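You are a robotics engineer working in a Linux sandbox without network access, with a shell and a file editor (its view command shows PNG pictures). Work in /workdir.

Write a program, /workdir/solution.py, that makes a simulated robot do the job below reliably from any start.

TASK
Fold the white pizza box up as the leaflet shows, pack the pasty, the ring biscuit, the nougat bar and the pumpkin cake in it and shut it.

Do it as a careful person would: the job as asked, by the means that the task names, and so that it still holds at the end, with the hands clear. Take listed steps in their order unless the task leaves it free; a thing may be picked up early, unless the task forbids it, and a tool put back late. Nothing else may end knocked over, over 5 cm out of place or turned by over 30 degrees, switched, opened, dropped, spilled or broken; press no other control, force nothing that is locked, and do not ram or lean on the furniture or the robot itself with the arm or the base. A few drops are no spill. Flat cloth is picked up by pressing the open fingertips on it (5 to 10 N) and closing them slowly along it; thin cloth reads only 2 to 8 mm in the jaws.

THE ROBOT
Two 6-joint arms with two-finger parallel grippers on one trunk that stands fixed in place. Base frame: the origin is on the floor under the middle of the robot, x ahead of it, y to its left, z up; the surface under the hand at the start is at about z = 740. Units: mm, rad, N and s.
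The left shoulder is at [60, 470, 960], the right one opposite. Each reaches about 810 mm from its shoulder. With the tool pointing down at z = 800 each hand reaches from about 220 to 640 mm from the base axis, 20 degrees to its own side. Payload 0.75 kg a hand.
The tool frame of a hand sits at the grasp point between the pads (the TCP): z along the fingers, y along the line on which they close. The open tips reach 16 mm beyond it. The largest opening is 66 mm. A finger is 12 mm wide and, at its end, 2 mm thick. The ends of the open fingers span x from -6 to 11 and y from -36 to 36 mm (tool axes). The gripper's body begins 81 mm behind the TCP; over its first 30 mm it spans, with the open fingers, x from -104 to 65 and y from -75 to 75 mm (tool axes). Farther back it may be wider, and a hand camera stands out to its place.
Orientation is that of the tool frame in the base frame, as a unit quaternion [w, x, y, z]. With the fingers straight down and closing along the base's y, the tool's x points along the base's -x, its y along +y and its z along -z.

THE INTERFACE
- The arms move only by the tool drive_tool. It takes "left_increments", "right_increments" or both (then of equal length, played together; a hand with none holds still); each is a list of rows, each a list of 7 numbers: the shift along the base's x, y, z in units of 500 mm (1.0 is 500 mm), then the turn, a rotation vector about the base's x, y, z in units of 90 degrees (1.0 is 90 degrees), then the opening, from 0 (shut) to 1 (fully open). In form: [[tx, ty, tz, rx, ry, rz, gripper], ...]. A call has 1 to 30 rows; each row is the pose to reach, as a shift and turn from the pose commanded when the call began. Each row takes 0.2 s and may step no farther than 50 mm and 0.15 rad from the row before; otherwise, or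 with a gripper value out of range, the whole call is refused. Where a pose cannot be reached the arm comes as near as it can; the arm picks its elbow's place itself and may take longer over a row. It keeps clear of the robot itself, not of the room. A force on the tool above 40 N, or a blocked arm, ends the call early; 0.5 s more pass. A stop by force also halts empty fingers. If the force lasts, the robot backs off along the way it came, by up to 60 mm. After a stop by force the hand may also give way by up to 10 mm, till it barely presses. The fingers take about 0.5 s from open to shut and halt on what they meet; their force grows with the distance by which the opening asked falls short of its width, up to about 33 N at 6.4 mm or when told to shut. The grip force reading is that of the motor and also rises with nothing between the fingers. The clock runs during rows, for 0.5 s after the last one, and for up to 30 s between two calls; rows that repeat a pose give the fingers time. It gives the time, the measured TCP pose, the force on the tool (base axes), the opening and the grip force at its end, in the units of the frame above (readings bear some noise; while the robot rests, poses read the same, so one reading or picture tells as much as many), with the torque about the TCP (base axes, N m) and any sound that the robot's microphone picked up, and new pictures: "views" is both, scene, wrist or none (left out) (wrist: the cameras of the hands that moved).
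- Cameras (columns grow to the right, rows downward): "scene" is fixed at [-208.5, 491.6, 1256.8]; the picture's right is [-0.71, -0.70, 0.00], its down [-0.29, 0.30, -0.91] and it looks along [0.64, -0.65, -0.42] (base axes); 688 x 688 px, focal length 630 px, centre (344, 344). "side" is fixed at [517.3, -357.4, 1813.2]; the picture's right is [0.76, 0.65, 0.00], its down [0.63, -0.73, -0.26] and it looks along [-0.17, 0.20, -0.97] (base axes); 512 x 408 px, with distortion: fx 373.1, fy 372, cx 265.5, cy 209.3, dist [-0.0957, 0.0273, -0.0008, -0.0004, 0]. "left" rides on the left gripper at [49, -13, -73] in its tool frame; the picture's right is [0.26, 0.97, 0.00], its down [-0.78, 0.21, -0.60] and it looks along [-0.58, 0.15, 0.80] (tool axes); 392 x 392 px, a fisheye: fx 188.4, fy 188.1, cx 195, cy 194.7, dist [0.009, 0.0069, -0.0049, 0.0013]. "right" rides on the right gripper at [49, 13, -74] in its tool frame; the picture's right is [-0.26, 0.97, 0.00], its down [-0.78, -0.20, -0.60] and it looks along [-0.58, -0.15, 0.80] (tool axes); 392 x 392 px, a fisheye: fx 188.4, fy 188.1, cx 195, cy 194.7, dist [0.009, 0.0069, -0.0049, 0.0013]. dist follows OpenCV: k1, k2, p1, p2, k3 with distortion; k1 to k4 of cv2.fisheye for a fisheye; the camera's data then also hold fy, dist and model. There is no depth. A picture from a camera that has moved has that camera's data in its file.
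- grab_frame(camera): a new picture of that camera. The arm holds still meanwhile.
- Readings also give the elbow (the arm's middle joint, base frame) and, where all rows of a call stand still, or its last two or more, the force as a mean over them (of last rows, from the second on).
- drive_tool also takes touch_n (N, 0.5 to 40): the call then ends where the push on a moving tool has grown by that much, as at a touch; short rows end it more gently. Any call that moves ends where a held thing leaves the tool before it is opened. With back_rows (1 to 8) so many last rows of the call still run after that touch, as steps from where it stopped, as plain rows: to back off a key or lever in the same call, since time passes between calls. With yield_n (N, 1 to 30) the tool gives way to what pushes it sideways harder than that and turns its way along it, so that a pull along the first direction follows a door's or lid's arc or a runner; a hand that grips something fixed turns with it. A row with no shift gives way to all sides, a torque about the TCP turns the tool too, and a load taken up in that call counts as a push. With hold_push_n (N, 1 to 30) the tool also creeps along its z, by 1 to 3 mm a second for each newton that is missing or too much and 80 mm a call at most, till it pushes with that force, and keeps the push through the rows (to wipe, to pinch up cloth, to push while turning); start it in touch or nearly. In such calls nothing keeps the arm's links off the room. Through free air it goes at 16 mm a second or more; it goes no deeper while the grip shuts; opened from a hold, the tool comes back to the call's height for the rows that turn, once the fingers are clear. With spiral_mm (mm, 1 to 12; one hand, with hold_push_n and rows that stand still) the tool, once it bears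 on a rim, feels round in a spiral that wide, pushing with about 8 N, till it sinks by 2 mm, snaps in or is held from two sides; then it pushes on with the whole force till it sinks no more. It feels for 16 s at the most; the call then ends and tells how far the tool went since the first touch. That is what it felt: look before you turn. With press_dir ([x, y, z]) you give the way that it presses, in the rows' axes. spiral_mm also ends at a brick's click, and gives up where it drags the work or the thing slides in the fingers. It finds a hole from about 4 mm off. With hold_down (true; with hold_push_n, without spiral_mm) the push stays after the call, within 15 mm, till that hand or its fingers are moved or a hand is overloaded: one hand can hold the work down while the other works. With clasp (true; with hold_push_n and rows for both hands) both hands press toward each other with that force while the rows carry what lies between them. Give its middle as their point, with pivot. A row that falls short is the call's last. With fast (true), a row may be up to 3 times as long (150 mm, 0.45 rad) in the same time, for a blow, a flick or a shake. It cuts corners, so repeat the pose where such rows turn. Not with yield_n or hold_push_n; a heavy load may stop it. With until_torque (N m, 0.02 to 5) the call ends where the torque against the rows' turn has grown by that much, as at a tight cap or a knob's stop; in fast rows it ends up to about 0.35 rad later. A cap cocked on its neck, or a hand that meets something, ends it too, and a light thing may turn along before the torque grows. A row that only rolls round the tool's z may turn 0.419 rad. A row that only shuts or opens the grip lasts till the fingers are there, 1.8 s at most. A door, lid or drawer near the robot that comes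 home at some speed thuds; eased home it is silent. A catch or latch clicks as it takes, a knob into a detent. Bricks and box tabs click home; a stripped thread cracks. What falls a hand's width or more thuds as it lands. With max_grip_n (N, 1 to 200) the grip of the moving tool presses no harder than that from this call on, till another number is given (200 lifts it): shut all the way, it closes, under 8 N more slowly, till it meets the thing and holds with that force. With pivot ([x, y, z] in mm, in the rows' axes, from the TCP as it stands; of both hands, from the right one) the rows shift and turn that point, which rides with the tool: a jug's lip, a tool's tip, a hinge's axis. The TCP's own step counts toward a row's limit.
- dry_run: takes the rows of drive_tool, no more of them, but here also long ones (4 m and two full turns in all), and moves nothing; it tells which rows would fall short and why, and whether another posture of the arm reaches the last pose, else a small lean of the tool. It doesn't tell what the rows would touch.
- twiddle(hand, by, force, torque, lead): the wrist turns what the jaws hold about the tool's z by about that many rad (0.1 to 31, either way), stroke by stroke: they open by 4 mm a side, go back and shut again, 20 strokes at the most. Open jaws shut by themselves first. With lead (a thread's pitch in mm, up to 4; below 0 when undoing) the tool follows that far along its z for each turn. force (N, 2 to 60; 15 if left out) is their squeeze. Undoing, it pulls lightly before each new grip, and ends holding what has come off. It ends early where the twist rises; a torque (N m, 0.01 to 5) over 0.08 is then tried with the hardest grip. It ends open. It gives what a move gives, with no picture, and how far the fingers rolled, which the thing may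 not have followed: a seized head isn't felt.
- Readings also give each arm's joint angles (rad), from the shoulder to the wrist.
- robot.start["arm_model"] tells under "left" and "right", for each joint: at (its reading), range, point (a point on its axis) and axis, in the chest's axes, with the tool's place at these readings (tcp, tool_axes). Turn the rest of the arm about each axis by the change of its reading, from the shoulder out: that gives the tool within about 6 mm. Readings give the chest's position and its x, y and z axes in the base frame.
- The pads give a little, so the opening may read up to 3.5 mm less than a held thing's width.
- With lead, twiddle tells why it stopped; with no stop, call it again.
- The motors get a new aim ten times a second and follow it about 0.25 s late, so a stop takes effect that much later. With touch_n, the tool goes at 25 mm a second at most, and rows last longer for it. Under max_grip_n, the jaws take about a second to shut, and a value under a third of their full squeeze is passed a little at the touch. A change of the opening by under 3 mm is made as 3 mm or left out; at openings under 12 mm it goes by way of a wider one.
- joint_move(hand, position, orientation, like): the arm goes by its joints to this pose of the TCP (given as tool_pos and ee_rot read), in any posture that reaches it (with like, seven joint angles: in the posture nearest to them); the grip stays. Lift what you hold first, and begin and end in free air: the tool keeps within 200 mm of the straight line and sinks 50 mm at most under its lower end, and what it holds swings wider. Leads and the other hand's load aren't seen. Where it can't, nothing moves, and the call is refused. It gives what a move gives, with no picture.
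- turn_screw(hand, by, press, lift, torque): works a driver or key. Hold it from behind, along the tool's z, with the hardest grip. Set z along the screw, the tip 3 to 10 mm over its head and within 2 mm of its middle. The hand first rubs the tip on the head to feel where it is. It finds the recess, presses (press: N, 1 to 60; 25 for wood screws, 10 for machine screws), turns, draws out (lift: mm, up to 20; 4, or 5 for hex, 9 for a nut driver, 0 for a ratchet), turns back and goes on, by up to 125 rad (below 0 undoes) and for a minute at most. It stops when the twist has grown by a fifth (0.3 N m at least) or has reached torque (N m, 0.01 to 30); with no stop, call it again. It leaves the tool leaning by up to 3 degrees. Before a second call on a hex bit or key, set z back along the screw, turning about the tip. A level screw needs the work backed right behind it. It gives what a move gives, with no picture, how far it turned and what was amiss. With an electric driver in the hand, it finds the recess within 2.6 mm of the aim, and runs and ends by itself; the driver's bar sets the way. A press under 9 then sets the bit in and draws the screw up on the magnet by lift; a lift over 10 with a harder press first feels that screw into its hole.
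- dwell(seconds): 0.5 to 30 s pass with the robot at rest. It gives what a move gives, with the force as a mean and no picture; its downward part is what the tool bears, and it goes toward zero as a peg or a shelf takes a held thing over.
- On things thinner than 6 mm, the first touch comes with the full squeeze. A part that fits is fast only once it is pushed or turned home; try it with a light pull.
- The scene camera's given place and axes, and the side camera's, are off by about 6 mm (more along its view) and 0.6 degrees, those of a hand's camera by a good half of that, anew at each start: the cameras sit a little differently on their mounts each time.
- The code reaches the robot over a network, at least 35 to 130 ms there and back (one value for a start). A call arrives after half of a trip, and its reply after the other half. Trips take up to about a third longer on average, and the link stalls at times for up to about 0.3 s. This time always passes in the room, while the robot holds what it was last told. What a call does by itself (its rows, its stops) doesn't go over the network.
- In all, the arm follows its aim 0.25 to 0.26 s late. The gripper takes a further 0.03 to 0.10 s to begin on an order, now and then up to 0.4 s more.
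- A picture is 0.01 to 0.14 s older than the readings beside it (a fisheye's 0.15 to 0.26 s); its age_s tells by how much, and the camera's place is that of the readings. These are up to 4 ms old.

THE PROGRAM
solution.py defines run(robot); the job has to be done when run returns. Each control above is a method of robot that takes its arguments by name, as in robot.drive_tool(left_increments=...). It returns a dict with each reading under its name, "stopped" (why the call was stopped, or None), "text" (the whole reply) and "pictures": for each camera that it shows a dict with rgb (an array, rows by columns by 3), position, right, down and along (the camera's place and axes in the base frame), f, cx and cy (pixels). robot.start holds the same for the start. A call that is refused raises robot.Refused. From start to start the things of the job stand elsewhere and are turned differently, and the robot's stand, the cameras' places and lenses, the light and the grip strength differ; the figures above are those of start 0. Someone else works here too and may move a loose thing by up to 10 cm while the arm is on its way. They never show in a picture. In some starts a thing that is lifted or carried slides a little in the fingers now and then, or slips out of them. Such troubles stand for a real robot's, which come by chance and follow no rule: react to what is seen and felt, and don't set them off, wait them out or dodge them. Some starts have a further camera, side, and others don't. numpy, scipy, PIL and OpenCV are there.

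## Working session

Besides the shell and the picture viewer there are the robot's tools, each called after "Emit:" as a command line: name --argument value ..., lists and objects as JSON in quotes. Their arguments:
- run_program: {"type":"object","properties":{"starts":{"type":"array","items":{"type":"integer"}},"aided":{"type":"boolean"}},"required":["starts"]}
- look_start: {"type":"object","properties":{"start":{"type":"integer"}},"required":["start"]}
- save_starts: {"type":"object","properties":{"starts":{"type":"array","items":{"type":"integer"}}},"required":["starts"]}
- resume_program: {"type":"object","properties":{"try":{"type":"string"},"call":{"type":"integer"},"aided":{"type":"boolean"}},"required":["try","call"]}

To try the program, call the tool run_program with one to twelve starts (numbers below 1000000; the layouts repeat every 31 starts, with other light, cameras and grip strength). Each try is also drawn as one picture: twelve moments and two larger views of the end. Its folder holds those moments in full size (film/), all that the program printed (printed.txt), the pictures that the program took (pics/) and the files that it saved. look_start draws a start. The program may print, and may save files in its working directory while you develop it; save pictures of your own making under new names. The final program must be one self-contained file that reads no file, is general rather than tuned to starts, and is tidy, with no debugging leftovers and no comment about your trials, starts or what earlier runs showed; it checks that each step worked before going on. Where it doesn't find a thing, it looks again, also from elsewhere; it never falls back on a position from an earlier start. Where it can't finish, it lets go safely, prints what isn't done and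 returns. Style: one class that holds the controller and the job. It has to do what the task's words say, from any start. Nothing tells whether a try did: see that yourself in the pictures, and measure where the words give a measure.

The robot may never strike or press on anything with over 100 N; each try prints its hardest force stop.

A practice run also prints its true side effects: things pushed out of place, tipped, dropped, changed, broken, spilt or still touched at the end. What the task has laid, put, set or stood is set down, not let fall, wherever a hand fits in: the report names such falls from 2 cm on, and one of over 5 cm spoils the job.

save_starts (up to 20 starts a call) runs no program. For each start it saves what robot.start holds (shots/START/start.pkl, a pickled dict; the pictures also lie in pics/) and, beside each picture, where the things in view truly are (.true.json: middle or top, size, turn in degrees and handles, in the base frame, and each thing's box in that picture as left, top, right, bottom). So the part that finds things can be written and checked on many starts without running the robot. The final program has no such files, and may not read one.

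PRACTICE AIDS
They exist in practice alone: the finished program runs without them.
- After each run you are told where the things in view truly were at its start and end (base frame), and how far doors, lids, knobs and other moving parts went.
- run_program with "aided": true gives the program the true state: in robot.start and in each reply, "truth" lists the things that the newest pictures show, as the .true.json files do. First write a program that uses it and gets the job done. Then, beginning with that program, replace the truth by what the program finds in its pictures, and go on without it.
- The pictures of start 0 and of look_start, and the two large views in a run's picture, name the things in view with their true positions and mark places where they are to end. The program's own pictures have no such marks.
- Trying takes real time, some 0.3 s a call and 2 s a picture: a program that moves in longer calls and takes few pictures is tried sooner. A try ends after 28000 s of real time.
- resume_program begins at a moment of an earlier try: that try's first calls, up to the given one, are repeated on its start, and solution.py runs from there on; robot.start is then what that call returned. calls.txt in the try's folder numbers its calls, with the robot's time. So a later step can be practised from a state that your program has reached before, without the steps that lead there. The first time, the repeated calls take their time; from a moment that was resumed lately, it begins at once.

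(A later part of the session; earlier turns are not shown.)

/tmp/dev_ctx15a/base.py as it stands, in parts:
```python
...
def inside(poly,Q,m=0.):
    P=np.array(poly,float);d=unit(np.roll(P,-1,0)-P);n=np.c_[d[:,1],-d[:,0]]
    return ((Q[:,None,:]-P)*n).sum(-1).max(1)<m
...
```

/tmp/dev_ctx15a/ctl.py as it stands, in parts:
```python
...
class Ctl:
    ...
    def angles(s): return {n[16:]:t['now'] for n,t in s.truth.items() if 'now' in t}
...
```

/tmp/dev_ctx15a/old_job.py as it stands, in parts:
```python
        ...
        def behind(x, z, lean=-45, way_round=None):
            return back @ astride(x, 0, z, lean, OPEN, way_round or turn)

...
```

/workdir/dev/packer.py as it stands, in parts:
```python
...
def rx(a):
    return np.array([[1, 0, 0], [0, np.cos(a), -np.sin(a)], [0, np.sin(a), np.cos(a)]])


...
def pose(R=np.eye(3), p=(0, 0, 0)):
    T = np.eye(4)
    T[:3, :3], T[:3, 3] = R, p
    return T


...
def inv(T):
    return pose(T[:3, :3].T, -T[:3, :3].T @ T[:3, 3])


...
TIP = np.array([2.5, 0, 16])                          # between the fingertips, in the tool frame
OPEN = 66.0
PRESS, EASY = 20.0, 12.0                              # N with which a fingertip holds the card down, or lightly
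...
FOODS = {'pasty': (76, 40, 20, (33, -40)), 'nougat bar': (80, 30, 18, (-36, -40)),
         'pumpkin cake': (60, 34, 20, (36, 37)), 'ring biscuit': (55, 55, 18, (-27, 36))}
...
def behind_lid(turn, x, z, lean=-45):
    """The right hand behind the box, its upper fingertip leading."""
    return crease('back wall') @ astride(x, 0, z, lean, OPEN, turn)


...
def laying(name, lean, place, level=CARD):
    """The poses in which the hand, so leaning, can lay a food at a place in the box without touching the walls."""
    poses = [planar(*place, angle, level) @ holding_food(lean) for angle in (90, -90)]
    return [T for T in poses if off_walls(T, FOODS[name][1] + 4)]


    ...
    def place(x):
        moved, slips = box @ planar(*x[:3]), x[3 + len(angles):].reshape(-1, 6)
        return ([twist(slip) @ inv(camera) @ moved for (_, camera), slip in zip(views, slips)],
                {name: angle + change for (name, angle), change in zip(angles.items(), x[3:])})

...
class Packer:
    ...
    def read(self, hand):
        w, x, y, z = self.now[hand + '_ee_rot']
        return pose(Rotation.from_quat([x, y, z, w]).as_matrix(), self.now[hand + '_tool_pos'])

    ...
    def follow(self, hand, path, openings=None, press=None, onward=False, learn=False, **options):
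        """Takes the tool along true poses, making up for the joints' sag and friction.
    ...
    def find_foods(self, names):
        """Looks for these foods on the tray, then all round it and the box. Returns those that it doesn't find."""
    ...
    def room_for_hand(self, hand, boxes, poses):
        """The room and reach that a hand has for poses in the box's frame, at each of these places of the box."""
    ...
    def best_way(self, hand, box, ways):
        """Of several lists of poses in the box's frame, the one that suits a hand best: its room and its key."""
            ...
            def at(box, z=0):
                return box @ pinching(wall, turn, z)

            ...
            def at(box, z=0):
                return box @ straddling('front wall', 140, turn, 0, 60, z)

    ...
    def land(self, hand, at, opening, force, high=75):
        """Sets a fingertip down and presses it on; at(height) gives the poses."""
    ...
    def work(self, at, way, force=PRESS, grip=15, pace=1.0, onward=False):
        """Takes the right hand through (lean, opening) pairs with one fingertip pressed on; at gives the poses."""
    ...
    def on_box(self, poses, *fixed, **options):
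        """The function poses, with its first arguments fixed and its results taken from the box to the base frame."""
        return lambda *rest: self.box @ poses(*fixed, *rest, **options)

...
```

```bash
cd /workdir/dev; for f in p_geo.py p_ctl.py p_see.py p_plan.py p_job.py; do awk -v f=$f 'length($0)>120 && $0 !~ /self\.(tell|say|food|located|spotted|checked)\(/ {print f":"NR":"$0}' $f; done; cat p_see.py
```

```text
p_geo.py:413:    return {sign: [T for name, (*_, place) in FOODS.items() for T in laying(name, sign * (30 if place[1] < 0 else 21), place)
p_geo.py:500:    dull = [name for name in ('wall top', 'inner wall') if inv(T @ poses[name])[2, 3] < 1 and angles.get('inner wall', 0) < 80]
p_geo.py:687:        around = cv2.dilate(inside, cv2.getStructuringElement(cv2.MORPH_ELLIPSE, (2 * int(band / cell) + 1,) * 2)) - inside
p_geo.py:688:        score = cv2.filter2D(np.float32(np.nan_to_num(image)), -1, np.float32(inside / inside.sum() - around / around.sum()),
p_ctl.py:209:                path = [pose(T[:3, :3] @ rx(-np.sign(T[2, 2]) * roll * s), foot) @ pose(p=[0, np.sign(roll) * g / 2, 0] - TIP)
p_see.py:143:        """Views from these frames above the table, or from as near as the hand gets, each with it turned another way."""
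p_see.py:179:        front = self.doubt.get('front wall', 0) > 3       # its angle shows well only from outside, against the lid's place
p_see.py:223:        """Notes where a food lies outside the box, if the views show it within reach of a place; says whether they do."""
p_plan.py:58:            np.max([self.room_for_hand(hand, boxes, poses) for poses in ways.values()], 0) for hand, ways in work.items()])
p_plan.py:66:                    or any(self.best_way(hand, boxes[i], ways)[0] < min(room[i] - 1, 10) for hand, ways in work.items())):
p_plan.py:70:                margin, grip = self.best_way('right', self.box, {key: [M @ T for M in moves] for key, T in grips.items()})
p_job.py:63:            self.follow(hand, [at(*step) for step in zip(leans, widths)], [widths[-1] - (6 if flat else 4)] * len(leans),
p_job.py:93:            self.follow('left', [scoop(*step) for step in ((60, 9), (56, 6), (51, 5), (46, 5), (43, 6), (42, 9))], press=0)
p_job.py:100:            self.follow('left', [scoop(*step) for step in ((15, 42), (32, 38), (50, 34), (70, 40), (95, 80), (120, 130))],
p_job.py:135:            self.land('right', partial(self.on_box(straddling, name, inside, turn, slant=slant), -1.9, OPEN), OPEN, PRESS, high)
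p_job.py:316:        """Slides the tray toward a target, the left fingertips pressed on a free spot that makes it turn as it should."""
p_job.py:353:            if name not in self.foods and self.find_foods([name]) and name in self.find_foods(FOODS.keys() - self.packed):
p_job.py:461:        """The left hand bends the flap in and keeps it so, while the right one lowers the lid till the flap is inside."""
p_job.py:491:        ways = {turn: [behind_lid(turn, *step) for step in ((265, 170), *way[::4], way[10], (-43, 72))] for turn in (1, -1)}
p_job.py:509:        self.follow('right', [behind(-55 + 0.5 * z, 53 + z, -30) for z in (0, 2, 4, 7, 10, 20, 40, 60, 90, 120)], onward=True)

    # ------------------------------------------------------------ calibrating

    def picture(self, name):
        """A new picture of a camera, and where that camera is."""
        return self.view(name, self.call('grab_frame', camera=name)['pictures'][name])

    def view(self, name, picture):
        """A picture, with a smoothed copy and the part of it that is worth looking at, and its camera's pose."""
        if name in SIGN:
            camera, clear = self.camera(name), clear_part(picture, inv(self.mount[name]), self.gap(name))
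        else:
            camera, clear = camera_pose(picture), np.ones(picture['rgb'].shape[:2], np.uint8)
        picture = dict(picture, clear=clear, smooth=cv2.GaussianBlur(np.float32(picture['rgb']), (0, 0), 0.7))
        if self.leaflet is not None:
            blank_out(picture, inv(camera) @ self.leaflet, LEAFLET_FACE)
        return picture, camera

    def search_box(self, views):
        """Finds the box anywhere on the table, roughly. Returns whether it did."""
        best = (0, None)
        for picture, camera in views:
            for box in box_candidates(picture, camera, self.angles, 3):
                T, _, hits, share = fit_freely(picture, inv(camera) @ box, self.angles)
                found = camera @ T
                if share > 0.45 and hits > best[0] and found[2, 2] > 0.98 and abs(found[2, 3] - TABLE) < 45:
                    best = (hits, planar(*found[:2, 3], heading(found), TABLE))
        if best[0] > 80:
            self.box = best[1]
        return best[0] > 80

    def adjust(self, sights):
        """Fits the arms' errors and the box's place to sights of the box. Returns each sight's misfit."""
        if not sights:
            return []
        hands = sorted({sight[0] for sight in sights})
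        whiten = [np.linalg.inv(np.linalg.cholesky(covariance + np.diag([0.4] * 3 + [0.0015] * 3) ** 2))
                  for _, _, _, covariance in sights]

        def residuals(x):
            box = planar(*x[:3], TABLE)
            errors = dict(zip(hands, x[3:].reshape(-1, 18) * ARM_SPREAD))
            parts = []
            for (hand, q, T, _), W in zip(sights, whiten):
                parts.append(W @ untwist(T @ inv(box) @ hand_camera(hand, q, errors[hand], self.mount[hand])))
            return np.concatenate(parts + [x[3:]])

        x = np.concatenate([self.box[:2, 3], [heading(self.box)]] + [self.errors[hand] / ARM_SPREAD for hand in hands])
        fit = least_squares(residuals, x, loss='soft_l1', f_scale=2.0, max_nfev=30)
        self.box = planar(*fit.x[:3], TABLE)
        self.errors.update(zip(hands, fit.x[3:].reshape(-1, 18) * ARM_SPREAD))
        return norm(fit.fun[:6 * len(sights)].reshape(-1, 6), axis=1)

    def viewpoints(self, hand):
        """Varied tool poses from which a hand's camera sees the blank."""
        if hand == 'right':
            anchor = self.box
            plan = [(0, -60, 210, 0, 0, 0), (0, 40, 150, -45, 0, 25), (-20, 60, 170, -90, -25, 0),
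                    (0, -40, 130, -90, 28, 0), (0, -150, 150, -110, 0, -20), (-40, -260, 140, 20, 0, 0),
                    (0, -250, 150, 90, -15, -20), (-20, -120, 130, 90, 28, 0), (0, -30, 140, 100, -28, 0),
                    (0, 20, 140, 140, 0, -25), (-30, -80, 130, 170, 0, 0), (-60, -30, 130, 0, -10, -30)]
        else:
            front = apply(self.box, [0, 120, 0])
            anchor = planar(np.clip(front[0] - 40, 300, 420), max(front[1] + 40, 20), 0, TABLE)
            plan = [(0, 80, 230, -90, 0, 0), (-40, 0, 150, -60, 0, 10), (0, -60, 130, -20, -10, 25),
                    (40, -70, 150, -130, -25, 25), (0, -40, 130, -90, 10, 30), (100, 60, 190, -110, -20, 10),
                    (-40, 120, 180, -75, 10, -10), (-20, -80, 140, -160, -10, 30)]
        for x, y, height, turn, lean_x, lean_y in plan:
            R = rexp(rad([-lean_y, lean_x, 0])) @ rz(rad(turn)) @ DOWN
            p = apply(anchor, [x, y, height])
            p[0] = max(p[0], 290 - min(lean_x, 0) * 1.5)
            for _ in range(8):
                if self.reach(hand, pose(R, p)) is not None:
                    yield pose(R, p)
                    break
                p[:2] += 15 * unit((SHOULDER[hand] - p)[:2])

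    def sight(self, hand, picture, q):
        """A list of where a hand's picture has the blank in the camera's frame; empty if it doesn't show it well."""
        start = inv(self.camera(hand, q)) @ self.box
        seen, covariance, hits, share = max((fit_freely(picture, twist([0, 0, 0, *turn, 0]) @ start, self.angles)
                                             for turn in product((-0.14, -0.07, 0, 0.07, 0.14), repeat=2)),
                                            key=lambda fit: fit[2] * fit[3])
        return [(hand, q, seen, covariance)] if hits > 50 and share > 0.65 else []

    def calibrate(self):
        """Learns from pictures of the flat blank how the hands truly stand against their readings.

        Returns those pictures, each with its camera's pose.
        """
        self.errors = {hand: np.zeros(18) for hand in SIGN}
        views = [self.view(name, picture) for name, picture in self.robot.start['pictures'].items()]
        for hand in SIGN:
            self.synchronise(hand)
        self.park('left')
        if self.box is not None or not self.search_box(views):
            self.find_box()
        shots, sights = [], []
        for hand in ('right', 'left'):
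            for T in self.viewpoints(hand):
                self.travel(hand, T)
                shots.append((hand, self.picture(hand)[0], self.joints(hand)))
                sights += self.sight(*shots[-1])
                self.adjust(sights)
            self.park(hand)
        sights = [sight for shot in shots for sight in self.sight(*shot)]
        for limit in (12, 6):
            sights = [sight for sight, miss in zip(sights, self.adjust(sights)) if miss < limit]
        if any(sum(sight[0] == hand for sight in sights) < least for hand, least in (('right', 9), ('left', 5))):
            raise Trouble('the pictures of the blank do not agree')
        self.adjust(sights)
        return [(picture, self.camera(hand, q)) for hand, picture, q in shots]

    def find_box(self):
        """Looks for the box all over the table, from several places."""
        for y in (-300, -120, -450):
            self.travel('right', pose(DOWN, [340, y, TABLE + 260]), over=160)
            if self.search_box([self.picture(name) for name in self.robot.start['pictures'] if name != 'left']):
                return
        raise Trouble('the box is not to be seen')

    def look_round(self, views):
        """Finds the table's edge, the leaflet and the tray."""
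        self.edge, self.leaflet = survey(views, self.box)
        self.seek_tray(views)
        self.park('left')

    def seek_tray(self, views):
        """Looks for the tray all over the table. Returns the views."""
        for height in (220, 290):
            for x, y, turn in ((330, 140, 0), (470, 200, 0), (440, 120, -60)):
                self.travel('left', pose(rz(rad(turn)) @ DOWN, [x - height + 220, y, TABLE + height]), OPEN)
                views = views + [self.picture('left')]
            tray = find_tray(views)
            if tray is not None:
                self.tray = tray
                return views
        raise Trouble('the tray is not to be seen')

    # ------------------------------------------------------------ keeping track of things

    def look_down(self, hand, spots, turns=(0, 90, 180, -90)):
        """Views from these frames above the table, or from as near as the hand gets, each with it turned another way."""
        views, used = [], []
        for spot in spots:
            choices = []
            for turn in turns:
                T = spot @ planar(0, 0, turn) @ pose(DOWN)
                T[0, 3] = max(T[0, 3], 260)
                for short in range(20):
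                    if self.handy(hand, [T]):
                        roll = abs(self.reach(hand, T)[5] - self.joints(hand)[5])
                        choices.append((20 * used.count(turn) + roll + 0.3 * short, turn, T))
                        break
                    T[:2, 3] += 15 * unit((SHOULDER[hand] - T[:3, 3])[:2])
            if choices:
                _, turn, T = min(choices)
                used.append(turn)
                self.travel(hand, T, OPEN)
                views.append(self.picture(hand))
        return views

    def expect(self, name, angle, doubt):
        self.angles[name], self.doubt[name] = angle, doubt

    def distrust(self):
        """Puts every crease in doubt that was worked on and isn't settled for good."""
        self.doubt = {name: doubt if doubt < 1 else max(doubt, 20) for name, doubt in self.doubt.items()}

    def height(self):
        """How high the box stands."""
        return rim_points(np.eye(4), self.angles, RIM_PANEL, lifted(RIM_POINT, 1))[:, 2].max()

    def locate(self, focus, beyond=None):
        """Takes the box's place and its doubtful angles from views above one or two points of it. Returns those."""
        self.park('left')
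        over = 275 if self.angles.get('back wall', 0) > 10 else 175
        spots = [focus, focus if beyond is None else beyond]
        front = self.doubt.get('front wall', 0) > 3       # its angle shows well only from outside, against the lid's place
        views = self.look_down('right', [self.box @ planar(*spot, 0, over) for spot in [(0, -190)] * front + spots])
        views += self.look_down('right', [self.box @ planar(0, 175, -90, 160)] * front, (-25, 25))
        box, angles, share = track_box(views, [self.box], self.angles, self.doubt)
        if share < 0.62:
            self.say(f'poor {share:.2f}')
            views += self.look_down('right', [self.box @ planar(0, y, 0, 275) for y in (60, -60, -180)])
            self.distrust()
            starts = [self.box]
            if self.search_box(views):
                starts.append(self.box)
            box, angles, share = track_box(views, starts, self.angles, self.doubt)
        if share < 0.45:
            self.find_box()
            raise Trouble('the box does not look as it should')
        self.located(box, angles, share, views)
        self.box = box
        self.angles.update({name: angle for name, angle in angles.items() if self.doubt[name] > 3})
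        self.doubt = {name: min(doubt, 3) for name, doubt in self.doubt.items()}
        return views

    def check_box(self, hand):
        """Makes sure by a hand's camera that the box still stands where it was last seen."""
        picture, camera = self.picture(hand)
        _, _, px, normal = silhouette(picture, inv(camera) @ self.box, self.angles)
        self.checked(hand, len(px), len(px) and card_edges(picture, px, normal, 6)[1].mean())
        if self.wary < 8 and len(px) > 40 and card_edges(picture, px, normal, 6)[1].mean() < 0.4:
            raise Trouble('the box is not where it was')

    def look_at_tray(self):
        """Finds the tray anew. Returns views of it."""
        self.park('right')
        before = self.tray
        views = self.look_down('left', [before @ planar(x, 0, 0, 190) for x in (-70, 0, 70)])
        tray = find_tray(masked(views, self.box, self.angles), heading(before) + np.arange(-40, 41, 2))
        if tray is None or apart(tray, before)[0] > 50:
            views = self.seek_tray(masked(views, self.box, self.angles))
        else:
            self.tray = tray
        if apart(self.tray, before)[1] > np.pi / 2:
            self.tray = self.tray @ planar(0, 0, 180)
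        return views

    def spot(self, name, views, middle, reach):
        """Notes where a food lies outside the box, if the views show it within reach of a place; says whether they do."""
        others = {other: food for other, food in self.foods.items() if other != name}
        score, food = find_food(name, masked(views, self.box, self.angles), middle[:3, 3], reach, others)
        self.spotted(name, score, food, reach)
        if score > CLEARLY:
            self.foods[name] = raised(food, TRAY_FLOOR * (self.off_tray(food[None, :3, 3]) < 0))
        return score > CLEARLY

    def find_foods(self, names):
        """Looks for these foods on the tray, then all round it and the box. Returns those that it doesn't find."""
        views = self.look_at_tray()
        self.foods = {name: food for name, food in self.foods.items() if name not in names}
        missing = [name for name in TINTS if name in names and not self.spot(name, views, self.tray, 150)]
        if missing:
            middle = planar(*(self.tray + self.box)[:2, 3] / 2, 0, TABLE)
            views += self.look_down('left', [middle @ planar(x, y, 0, 200) for x in (-90, 90) for y in (-60, 160)])
        return [name for name in missing if not self.spot(name, views, middle, 350)]

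    def find_packed(self, name, views):
        """Where the views show a food in the box, or None."""
        others = {other: self.box @ T for other, T in self.packed.items()}
        score, food = find_food(name, masked(views, self.box, self.angles, True), self.box[:3, 3], 85, others, True)
        self.spotted(name, score, food, 0)
        return food if score > CLEARLY and np.abs(apply(inv(self.box), food[:3, 3])[:2]).max() < 76 else None
```

```bash
cd /workdir/dev; cp packer.py /tmp/packer_before.py; sed -n '410,416p;497,502p;684,690p' p_geo.py; cat > /tmp/wrap.py <<'EOF'
import re
def sub(f,a,b):
    s=open(f).read(); assert s.count(a)==1,(f,a,s.count(a)); open(f,'w').write(s.replace(a,b))
sub('p_geo.py',"    return {sign: [T for name, (*_, place) in FOODS.items() for T in laying(name, sign * (30 if place[1] < 0 else 21), place)",
 "    return {sign: [T for name, (*_, place) in FOODS.items()\n                   for T in laying(name, sign * (30 if place[1] < 0 else 21), place)")
sub('p_geo.py',"    dull = [name for name in ('wall top', 'inner wall') if inv(T @ poses[name])[2, 3] < 1 and angles.get('inner wall', 0) < 80]",
 "    dull = [name for name in ('wall top', 'inner wall')\n            if inv(T @ poses[name])[2, 3] < 1 and angles.get('inner wall', 0) < 80]")
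sub('p_geo.py',"        around = cv2.dilate(inside, cv2.getStructuringElement(cv2.MORPH_ELLIPSE, (2 * int(band / cell) + 1,) * 2)) - inside",
 "        disc = cv2.getStructuringElement(cv2.MORPH_ELLIPSE, (2 * int(band / cell) + 1,) * 2)\n        around = cv2.dilate(inside, disc) - inside")
sub('p_geo.py',"        score = cv2.filter2D(np.float32(np.nan_to_num(image)), -1, np.float32(inside / inside.sum() - around / around.sum()),",
 "        score = cv2.filter2D(np.float32(np.nan_to_num(image)), -1,\n                             np.float32(inside / inside.sum() - around / around.sum()),")
sub('p_ctl.py',"                path = [pose(T[:3, :3] @ rx(-np.sign(T[2, 2]) * roll * s), foot) @ pose(p=[0, np.sign(roll) * g / 2, 0] - TIP)\n",
 "                path = [pose(T[:3, :3] @ rx(-np.sign(T[2, 2]) * roll * s), foot)\n                        @ pose(p=[0, np.sign(roll) * g / 2, 0] - TIP)\n")
sub('p_see.py','"""Views from these frames above the table, or from as near as the hand gets, each with it turned another way."""',
 '"""Views from these frames above the table, or from as near as the hand gets, each turned another way."""')
sub('p_see.py',"       # its angle shows well only from outside, against the lid's place","       # its angle shows well only from outside")
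sub('p_see.py','"""Notes where a food lies outside the box, if the views show it within reach of a place; says whether they do."""',
 '"""Notes where a food lies outside the box, if the views show it near a place; says whether they do."""')
sub('p_plan.py',"            np.max([self.room_for_hand(hand, boxes, poses) for poses in ways.values()], 0) for hand, ways in work.items()])",
 "            np.max([self.room_for_hand(hand, boxes, poses) for poses in ways.values()], 0)\n            for hand, ways in work.items()])")
sub('p_plan.py',"                    or any(self.best_way(hand, boxes[i], ways)[0] < min(room[i] - 1, 10) for hand, ways in work.items())):",
 "                    or any(self.best_way(hand, boxes[i], ways)[0] < min(room[i] - 1, 10)\n                           for hand, ways in work.items())):")
sub('p_plan.py',"                margin, grip = self.best_way('right', self.box, {key: [M @ T for M in moves] for key, T in grips.items()})",
 "                paths = {key: [M @ T for M in moves] for key, T in grips.items()}\n                margin, grip = self.best_way('right', self.box, paths)")
sub('p_job.py',"""            self.follow(hand, [at(*step) for step in zip(leans, widths)], [widths[-1] - (6 if flat else 4)] * len(leans),
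""","""            openings = [widths[-1] - (6 if flat else 4)] * len(leans)
            self.follow(hand, [at(*step) for step in zip(leans, widths)], openings,
""")
sub('p_job.py',"            self.follow('left', [scoop(*step) for step in ((60, 9), (56, 6), (51, 5), (46, 5), (43, 6), (42, 9))], press=0)",
 "            under = ((60, 9), (56, 6), (51, 5), (46, 5), (43, 6), (42, 9))\n            self.follow('left', [scoop(*step) for step in under], press=0)")
sub('p_job.py',"""            self.follow('left', [scoop(*step) for step in ((15, 42), (32, 38), (50, 34), (70, 40), (95, 80), (120, 130))],
                        onward=True)""","""            away = ((15, 42), (32, 38), (50, 34), (70, 40), (95, 80), (120, 130))
            self.follow('left', [scoop(*step) for step in away], onward=True)""")
sub('p_job.py',"            self.land('right', partial(self.on_box(straddling, name, inside, turn, slant=slant), -1.9, OPEN), OPEN, PRESS, high)",
 "            slanting = self.on_box(straddling, name, inside, turn, slant=slant)\n            self.land('right', partial(slanting, -1.9, OPEN), OPEN, PRESS, high)")
sub('p_job.py','"""Slides the tray toward a target, the left fingertips pressed on a free spot that makes it turn as it should."""',
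 '"""Slides the tray toward a target, the left fingertips pressed on a free spot that turns it as wanted."""')
sub('p_job.py',"            if name not in self.foods and self.find_foods([name]) and name in self.find_foods(FOODS.keys() - self.packed):",
 "            if (name not in self.foods and self.find_foods([name])\n                    and name in self.find_foods(FOODS.keys() - self.packed)):")
sub('p_job.py','"""The left hand bends the flap in and keeps it so, while the right one lowers the lid till the flap is inside."""',
 '"""The left hand bends the flap in and keeps it so, while the right one lowers the lid till it is inside."""')
sub('p_job.py',"        ways = {turn: [behind_lid(turn, *step) for step in ((265, 170), *way[::4], way[10], (-43, 72))] for turn in (1, -1)}",
 "        ways = {turn: [behind_lid(turn, *step) for step in ((265, 170), *way[::4], way[10], (-43, 72))]\n                for turn in (1, -1)}")
sub('p_job.py',"        self.follow('right', [behind(-55 + 0.5 * z, 53 + z, -30) for z in (0, 2, 4, 7, 10, 20, 40, 60, 90, 120)], onward=True)",
 "        rises = (0, 2, 4, 7, 10, 20, 40, 60, 90, 120)\n        self.follow('right', [behind(-55 + 0.5 * z, 53 + z, -30) for z in rises], onward=True)")
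EOF
python /tmp/wrap.py; sh build.sh; python final.py /workdir/solution.py; python lint.py /workdir/solution.py; awk 'length($0)>120{print NR": "$0}' /workdir/solution.py; diff /tmp/final.py /workdir/solution.py
```

```text
def packing():
    """For each way of leaning, the poses in which the left hand lays all the foods."""
    return {sign: [T for name, (*_, place) in FOODS.items() for T in laying(name, sign * (30 if place[1] < 0 else 21), place)
                   if T[1, 2] < 0] for sign in (1, -1)}


    Until the inner wall is rolled over, its outer face takes on the colour of the table.
    """
    mask, poses = np.zeros(np.array(picture['rgb'].shape[:2]) * zoom, np.uint8), panel_poses(angles)
    dull = [name for name in ('wall top', 'inner wall') if inv(T @ poses[name])[2, 3] < 1 and angles.get('inner wall', 0) < 80]
    for name in sorted(poses, key=lambda name: name in dull):
        px = (project(picture, apply(T @ poses[name], FACES[name])) + 0.5) * zoom - 0.5
    span, found = np.arange(-half, half + 1) * cell, []
    for angle in angles:
        inside = drawn([apply(planar(0, 0, angle), shape) for shape in shapes], span, span)
        around = cv2.dilate(inside, cv2.getStructuringElement(cv2.MORPH_ELLIPSE, (2 * int(band / cell) + 1,) * 2)) - inside
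        score = cv2.filter2D(np.float32(np.nan_to_num(image)), -1, np.float32(inside / inside.sum() - around / around.sum()),
                             borderType=cv2.BORDER_CONSTANT)
        row, column = np.unravel_index(np.argmax(score), score.shape)
unused const _
unused method __init__
long []
413c413,414
<     return {sign: [T for name, (*_, place) in FOODS.items() for T in laying(name, sign * (30 if place[1] < 0 else 21), place)
---
>     return {sign: [T for name, (*_, place) in FOODS.items()
>                    for T in laying(name, sign * (30 if place[1] < 0 else 21), place)
500c501,502
<     dull = [name for name in ('wall top', 'inner wall') if inv(T @ poses[name])[2, 3] < 1 and angles.get('inner wall', 0) < 80]
---
>     dull = [name for name in ('wall top', 'inner wall')
>             if inv(T @ poses[name])[2, 3] < 1 and angles.get('inner wall', 0) < 80]
687,688c689,692
<         around = cv2.dilate(inside, cv2.getStructuringElement(cv2.MORPH_ELLIPSE, (2 * int(band / cell) + 1,) * 2)) - inside
<         score = cv2.filter2D(np.float32(np.nan_to_num(image)), -1, np.float32(inside / inside.sum() - around / around.sum()),
---
>         disc = cv2.getStructuringElement(cv2.MORPH_ELLIPSE, (2 * int(band / cell) + 1,) * 2)
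>         around = cv2.dilate(inside, disc) - inside
>         score = cv2.filter2D(np.float32(np.nan_to_num(image)), -1,
>                              np.float32(inside / inside.sum() - around / around.sum()),
1034c1038,1039
<                 path = [pose(T[:3, :3] @ rx(-np.sign(T[2, 2]) * roll * s), foot) @ pose(p=[0, np.sign(roll) * g / 2, 0] - TIP)
---
>                 path = [pose(T[:3, :3] @ rx(-np.sign(T[2, 2]) * roll * s), foot)
>                         @ pose(p=[0, np.sign(roll) * g / 2, 0] - TIP)
1188c1193
<         """Views from these frames above the table, or from as near as the hand gets, each with it turned another way."""
---
>         """Views from these frames above the table, or from as near as the hand gets, each turned another way."""
1224c1229
<         front = self.doubt.get('front wall', 0) > 3       # its angle shows well only from outside, against the lid's place
---
>         front = self.doubt.get('front wall', 0) > 3       # its angle shows well only from outside
1265c1270
<         """Notes where a food lies outside the box, if the views show it within reach of a place; says whether they do."""
---
>         """Notes where a food lies outside the box, if the views show it near a place; says whether they do."""
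1344c1349,1350
<             np.max([self.room_for_hand(hand, boxes, poses) for poses in ways.values()], 0) for hand, ways in work.items()])
---
>             np.max([self.room_for_hand(hand, boxes, poses) for poses in ways.values()], 0)
>             for hand, ways in work.items()])
1352c1358,1359
<                     or any(self.best_way(hand, boxes[i], ways)[0] < min(room[i] - 1, 10) for hand, ways in work.items())):
---
>                     or any(self.best_way(hand, boxes[i], ways)[0] < min(room[i] - 1, 10)
>                            for hand, ways in work.items())):
1356c1363,1364
<                 margin, grip = self.best_way('right', self.box, {key: [M @ T for M in moves] for key, T in grips.items()})
---
>                 paths = {key: [M @ T for M in moves] for key, T in grips.items()}
>                 margin, grip = self.best_way('right', self.box, paths)
1461c1469,1470
<             self.follow(hand, [at(*step) for step in zip(leans, widths)], [widths[-1] - (6 if flat else 4)] * len(leans),
---
>             openings = [widths[-1] - (6 if flat else 4)] * len(leans)
>             self.follow(hand, [at(*step) for step in zip(leans, widths)], openings,
1490c1499,1500
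<             self.follow('left', [scoop(*step) for step in ((60, 9), (56, 6), (51, 5), (46, 5), (43, 6), (42, 9))], press=0)
---
>             under = ((60, 9), (56, 6), (51, 5), (46, 5), (43, 6), (42, 9))
>             self.follow('left', [scoop(*step) for step in under], press=0)
1495,1496c1505,1506
<             self.follow('left', [scoop(*step) for step in ((15, 42), (32, 38), (50, 34), (70, 40), (95, 80), (120, 130))],
<                         onward=True)
---
>             away = ((15, 42), (32, 38), (50, 34), (70, 40), (95, 80), (120, 130))
>             self.follow('left', [scoop(*step) for step in away], onward=True)
1529c1539,1540
<             self.land('right', partial(self.on_box(straddling, name, inside, turn, slant=slant), -1.9, OPEN), OPEN, PRESS, high)
---
>             slanting = self.on_box(straddling, name, inside, turn, slant=slant)
>             self.land('right', partial(slanting, -1.9, OPEN), OPEN, PRESS, high)
1699c1710
<         """Slides the tray toward a target, the left fingertips pressed on a free spot that makes it turn as it should."""
---
>         """Slides the tray toward a target, the left fingertips pressed on a free spot that turns it as wanted."""
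1735c1746,1747
<             if name not in self.foods and self.find_foods([name]) and name in self.find_foods(FOODS.keys() - self.packed):
---
>             if (name not in self.foods and self.find_foods([name])
>                     and name in self.find_foods(FOODS.keys() - self.packed)):
1841c1853
<         """The left hand bends the flap in and keeps it so, while the right one lowers the lid till the flap is inside."""
---
>         """The left hand bends the flap in and keeps it so, while the right one lowers the lid till it is inside."""
1868c1880,1881
<         ways = {turn: [behind_lid(turn, *step) for step in ((265, 170), *way[::4], way[10], (-43, 72))] for turn in (1, -1)}
---
>         ways = {turn: [behind_lid(turn, *step) for step in ((265, 170), *way[::4], way[10], (-43, 72))]
>                 for turn in (1, -1)}
1884c1897,1898
<         self.follow('right', [behind(-55 + 0.5 * z, 53 + z, -30) for z in (0, 2, 4, 7, 10, 20, 40, 60, 90, 120)], onward=True)
---
>         rises = (0, 2, 4, 7, 10, 20, 40, 60, 90, 120)
>         self.follow('right', [behind(-55 + 0.5 * z, 53 + z, -30) for z in rises], onward=True)
```

```bash
cd /workdir/dev; timeout 400 python fake.py 0 7 2>&1 | tail -8
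```

```text
7 in4 tray1 fo >380,-268,-13 fo >400,-268,5 pr >390,-268,-10 lo >400,-220,0 fo >430,-172,-25 fo >400,-196,5 br >350,-76,15 pa T112 pu T113 OK 45s
```

Emit:
run_program --starts '[1012,1013,1014,1015,1016,1017,1018,1019,1020,1021,1022,1023]'

```text
start 1012: the program ran to its end; ended at 2117 s after 903 calls; force stops 0; side effects: none; picture: runs/103_start1012/film.png
truly, at the start (base frame, mm): white pizza box middle [373.0, -194.0, 741.0], turned 164.0 degrees; pasty middle [360.0, 224.0, 754.0], turned 101.0 degrees; white pizza box inside top [373.0, -195.0, 742.0], turned 164.0 degrees; ring biscuit middle [438.0, 222.0, 753.0], turned 97.0 degrees; nougat bar middle [503.0, 249.0, 753.0], turned 94.0 degrees; pumpkin cake middle [562.0, 246.0, 754.0], turned 99.0 degrees; baking sheet middle [458.0, 237.0, 744.0], turned 97.0 degrees; white pizza box right front ear middle [294.0, -45.0, 741.0], turned to -0.0 degrees (shut 90.0, open 0.0); white pizza box right side middle [261.0, -163.0, 741.0], turned to 0.0 degrees (shut 90.0, open 0.0); white pizza box front wall middle [406.0, -77.0, 741.0], turned to -0.0 degrees (shut 90.0, open 0.0); white pizza box wall top middle [413.0, -50.0, 741.0], turned to -0.0 degrees (shut 90.0, open 0.0); white pizza box inner wall middle [421.0, -24.0, 741.0], turned to -0.0 degrees (shut 90.0, open 0.0); white pizza box right back ear middle [229.0, -279.0, 741.0], turned to 0.0 degrees (shut 90.0, open 0.0); white pizza box left front ear middle [518.0, -108.0, 741.0], turned to -0.0 degrees (shut 90.0, open 0.0); white pizza box back wall middle [341.0, -311.0, 741.0], turned to -0.0 degrees (shut 90.0, open 0.0); white pizza box left side middle [486.0, -225.0, 741.0], turned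 to 0.0 degrees (shut 90.0, open 0.0)
truly, at the end (base frame, mm): white pizza box middle [331.0, -70.0, 741.0], turned -170.0 degrees; pasty middle [371.0, -102.0, 753.0], turned 98.0 degrees; white pizza box inside top [332.0, -72.0, 742.0], turned -170.0 degrees; ring biscuit middle [298.0, -37.0, 751.0], turned 57.0 degrees; nougat bar middle [304.0, -117.0, 751.0], turned 100.0 degrees; pumpkin cake middle [360.0, -27.0, 752.0], turned 100.0 degrees; white pizza box right back ear middle [284.0, -171.0, 767.0], turned to 91.9 degrees (shut 90.0, open 0.0); white pizza box back wall middle [347.0, -166.0, 767.0], turned to 87.9 degrees (shut 90.0, open 0.0); baking sheet middle [458.0, 237.0, 744.0], turned 97.0 degrees; white pizza box left back ear middle [410.0, -150.0, 767.0], turned to 93.1 degrees (shut 90.0, open 0.0); white pizza box lid middle [332.0, -76.0, 793.0], turned to 91.1 degrees (shut 90.0, open 0.0); white pizza box right lid wing middle [246.0, -87.0, 773.0], turned to 90.0 degrees (shut 90.0, open 0.0); white pizza box right side middle [241.0, -86.0, 767.0], turned to 89.5 degrees (shut 90.0, open 0.0); white pizza box left lid wing middle [416.0, -58.0, 774.0], turned to 96.2 degrees (shut 90.0, open 0.0); white pizza box wall top middle [316.0, 21.0, 792.0], turned to 88.6 degrees (shut 90.0, open 0.0); white pizza box left side middle [421.0, -55.0, 767.0], turned to 89.5 degrees (shut 90.0, open 0.0)
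truly, parts that move: white pizza box right front ear turns from 90 (shut) to 0 (open) degrees: -0 at the start, -12.5 to 154 on the way, 89.6 at the end; white pizza box right side turns from 90 (shut) to 0 (open) degrees: 0 at the start, 0 to 141.2 on the way, 89.5 at the end; white pizza box front wall turns from 90 (shut) to 0 (open) degrees: -0 at the start, -0.1 to 90.1 on the way, 89.4 at the end; white pizza box wall top turns from 90 (shut) to 0 (open) degrees: -0 at the start, -0 to 147.4 on the way, 88.6 at the end; white pizza box inner wall turns from 90 (shut) to 0 (open) degrees: -0 at the start, -0.2 to 106.4 on the way, 90.6 at the end; white pizza box right back ear turns from 90 (shut) to 0 (open) degrees: 0 at the start, -12.5 to 155 on the way, 91.9 at the end; white pizza box left front ear turns from 90 (shut) to 0 (open) degrees: -0 at the start, -15.9 to 149.6 on the way, 89.6 at the end; white pizza box back wall turns from 90 (shut) to 0 (open) degrees: -0 at the start, -2.8 to 90.8 on the way, 87.9 at the end
The box is folded, packed and shut.

start 1013: the program ran to its end; ended at 2178 s after 962 calls; force stops 0; side effects: none; picture: runs/103_start1013/film.png
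truly, at the start (base frame, mm): white pizza box middle [499.0, -266.0, 741.0], turned 170.0 degrees; pasty middle [396.0, 66.0, 754.0], turned 147.0 degrees; white pizza box inside top [499.0, -267.0, 742.0], turned 170.0 degrees; ring biscuit middle [452.0, 120.0, 753.0], turned 143.0 degrees; nougat bar middle [478.0, 185.0, 753.0], turned 140.0 degrees; pumpkin cake middle [520.0, 226.0, 754.0], turned 145.0 degrees; baking sheet middle [455.0, 145.0, 744.0], turned 143.0 degrees; white pizza box right front ear middle [406.0, -125.0, 741.0], turned to -0.0 degrees (shut 90.0, open 0.0); white pizza box right side middle [384.0, -245.0, 741.0], turned to 0.0 degrees (shut 90.0, open 0.0); white pizza box inner wall middle [531.0, -92.0, 741.0], turned to 0.0 degrees (shut 90.0, open 0.0); white pizza box right back ear middle [363.0, -363.0, 741.0], turned to 0.0 degrees (shut 90.0, open 0.0); white pizza box front wall middle [521.0, -146.0, 741.0], turned to -0.0 degrees (shut 90.0, open 0.0); white pizza box wall top middle [526.0, -119.0, 741.0], turned to -0.0 degrees (shut 90.0, open 0.0); white pizza box back wall middle [477.0, -385.0, 741.0], turned to -0.0 degrees (shut 90.0, open 0.0)
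truly, at the end (base frame, mm): white pizza box middle [400.0, -197.0, 741.0], turned -176.0 degrees; pasty middle [438.0, -235.0, 753.0], turned -89.0 degrees; white pizza box inside top [401.0, -198.0, 742.0], turned -176.0 degrees; ring biscuit middle [374.0, -164.0, 751.0], turned 95.0 degrees; nougat bar middle [369.0, -242.0, 751.0], turned 94.0 degrees; pumpkin cake middle [436.0, -159.0, 752.0], turned 94.0 degrees; white pizza box right back ear middle [343.0, -293.0, 767.0], turned to 91.0 degrees (shut 90.0, open 0.0); white pizza box back wall middle [407.0, -293.0, 767.0], turned to 87.6 degrees (shut 90.0, open 0.0); white pizza box lid middle [401.0, -203.0, 794.0], turned to 91.0 degrees (shut 90.0, open 0.0); white pizza box right lid wing middle [314.0, -205.0, 774.0], turned to 89.9 degrees (shut 90.0, open 0.0); white pizza box right side middle [309.0, -203.0, 767.0], turned to 89.4 degrees (shut 90.0, open 0.0); white pizza box left back ear middle [471.0, -284.0, 767.0], turned to 91.5 degrees (shut 90.0, open 0.0); white pizza box left lid wing middle [486.0, -193.0, 774.0], turned to 95.5 degrees (shut 90.0, open 0.0); white pizza box left side middle [492.0, -190.0, 767.0], turned to 89.4 degrees (shut 90.0, open 0.0); white pizza box wall top middle [394.0, -104.0, 792.0], turned to 90.8 degrees (shut 90.0, open 0.0); white pizza box lid flap middle [394.0, -111.0, 775.0], turned to 88.6 degrees (shut 90.0, open 0.0)
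truly, parts that move: white pizza box right front ear turns from 90 (shut) to 0 (open) degrees: -0 at the start, -12.1 to 153.6 on the way, 89.6 at the end; white pizza box right side turns from 90 (shut) to 0 (open) degrees: 0 at the start, 0 to 141.7 on the way, 89.4 at the end; white pizza box inner wall turns from 90 (shut) to 0 (open) degrees: 0 at the start, 0 to 107.9 on the way, 88.4 at the end; white pizza box right back ear turns from 90 (shut) to 0 (open) degrees: 0 at the start, -12.1 to 154.2 on the way, 91 at the end; white pizza box front wall turns from 90 (shut) to 0 (open) degrees: -0 at the start, -0.1 to 90.6 on the way, 89.4 at the end; white pizza box wall top turns from 90 (shut) to 0 (open) degrees: -0 at the start, -0 to 148.7 on the way, 90.8 at the end; white pizza box back wall turns from 90 (shut) to 0 (open) degrees: -0 at the start, -1.6 to 90.8 on the way, 87.6 at the end; white pizza box left back ear turns from 90 (shut) to 0 (open) degrees: 0 at the start, -15.8 to 171 on the way, 91.5 at the end
The box is folded, packed and shut.

start 1014: the program ran to its end; ended at 2328 s after 1025 calls; force stops 1, the hardest at 40 N; side effects: none; picture: runs/103_start1014/film.png
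truly, at the start (base frame, mm): white pizza box middle [320.0, -169.0, 741.0], turned 173.0 degrees; pasty middle [456.0, 209.0, 754.0], turned -68.0 degrees; white pizza box inside top [319.0, -171.0, 742.0], turned 173.0 degrees; ring biscuit middle [380.0, 196.0, 753.0], turned -72.0 degrees; nougat bar middle [321.0, 158.0, 753.0], turned -75.0 degrees; pumpkin cake middle [262.0, 150.0, 754.0], turned -70.0 degrees; baking sheet middle [362.0, 178.0, 744.0], turned -72.0 degrees; white pizza box inner wall middle [341.0, 6.0, 741.0], turned to 0.0 degrees (shut 90.0, open 0.0); white pizza box front wall middle [334.0, -49.0, 741.0], turned to -0.0 degrees (shut 90.0, open 0.0); white pizza box wall top middle [337.0, -21.0, 741.0], turned to -0.0 degrees (shut 90.0, open 0.0); white pizza box left side middle [435.0, -183.0, 741.0], turned to 0.0 degrees (shut 90.0, open 0.0); white pizza box right side middle [204.0, -155.0, 741.0], turned to 0.0 degrees (shut 90.0, open 0.0); white pizza box left front ear middle [450.0, -62.0, 741.0], turned to -0.0 degrees (shut 90.0, open 0.0); white pizza box right front ear middle [219.0, -34.0, 741.0], turned to -0.0 degrees (shut 90.0, open 0.0); white pizza box back wall middle [305.0, -289.0, 741.0], turned to -0.0 degrees (shut 90.0, open 0.0); white pizza box left back ear middle [421.0, -303.0, 741.0], turned to 0.0 degrees (shut 90.0, open 0.0)
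truly, at the end (base frame, mm): white pizza box middle [394.0, -197.0, 741.0], turned -176.0 degrees; pasty middle [431.0, -236.0, 753.0], turned 88.0 degrees; white pizza box inside top [394.0, -199.0, 742.0], turned -176.0 degrees; ring biscuit middle [365.0, -163.0, 751.0], turned -113.0 degrees; nougat bar middle [361.0, -240.0, 751.0], turned -86.0 degrees; pumpkin cake middle [428.0, -159.0, 752.0], turned 94.0 degrees; white pizza box right back ear middle [337.0, -293.0, 767.0], turned to 92.1 degrees (shut 90.0, open 0.0); white pizza box back wall middle [401.0, -294.0, 767.0], turned to 87.8 degrees (shut 90.0, open 0.0); white pizza box lid middle [394.0, -203.0, 793.0], turned to 91.3 degrees (shut 90.0, open 0.0); white pizza box right lid wing middle [307.0, -206.0, 773.0], turned to 90.1 degrees (shut 90.0, open 0.0); white pizza box right side middle [303.0, -204.0, 767.0], turned to 89.5 degrees (shut 90.0, open 0.0); white pizza box left back ear middle [464.0, -284.0, 767.0], turned to 92.9 degrees (shut 90.0, open 0.0); baking sheet middle [362.0, 178.0, 744.0], turned -72.0 degrees; white pizza box left lid wing middle [479.0, -193.0, 773.0], turned to 94.9 degrees (shut 90.0, open 0.0); white pizza box left side middle [485.0, -191.0, 767.0], turned to 89.5 degrees (shut 90.0, open 0.0); white pizza box wall top middle [387.0, -104.0, 792.0], turned to 88.6 degrees (shut 90.0, open 0.0)
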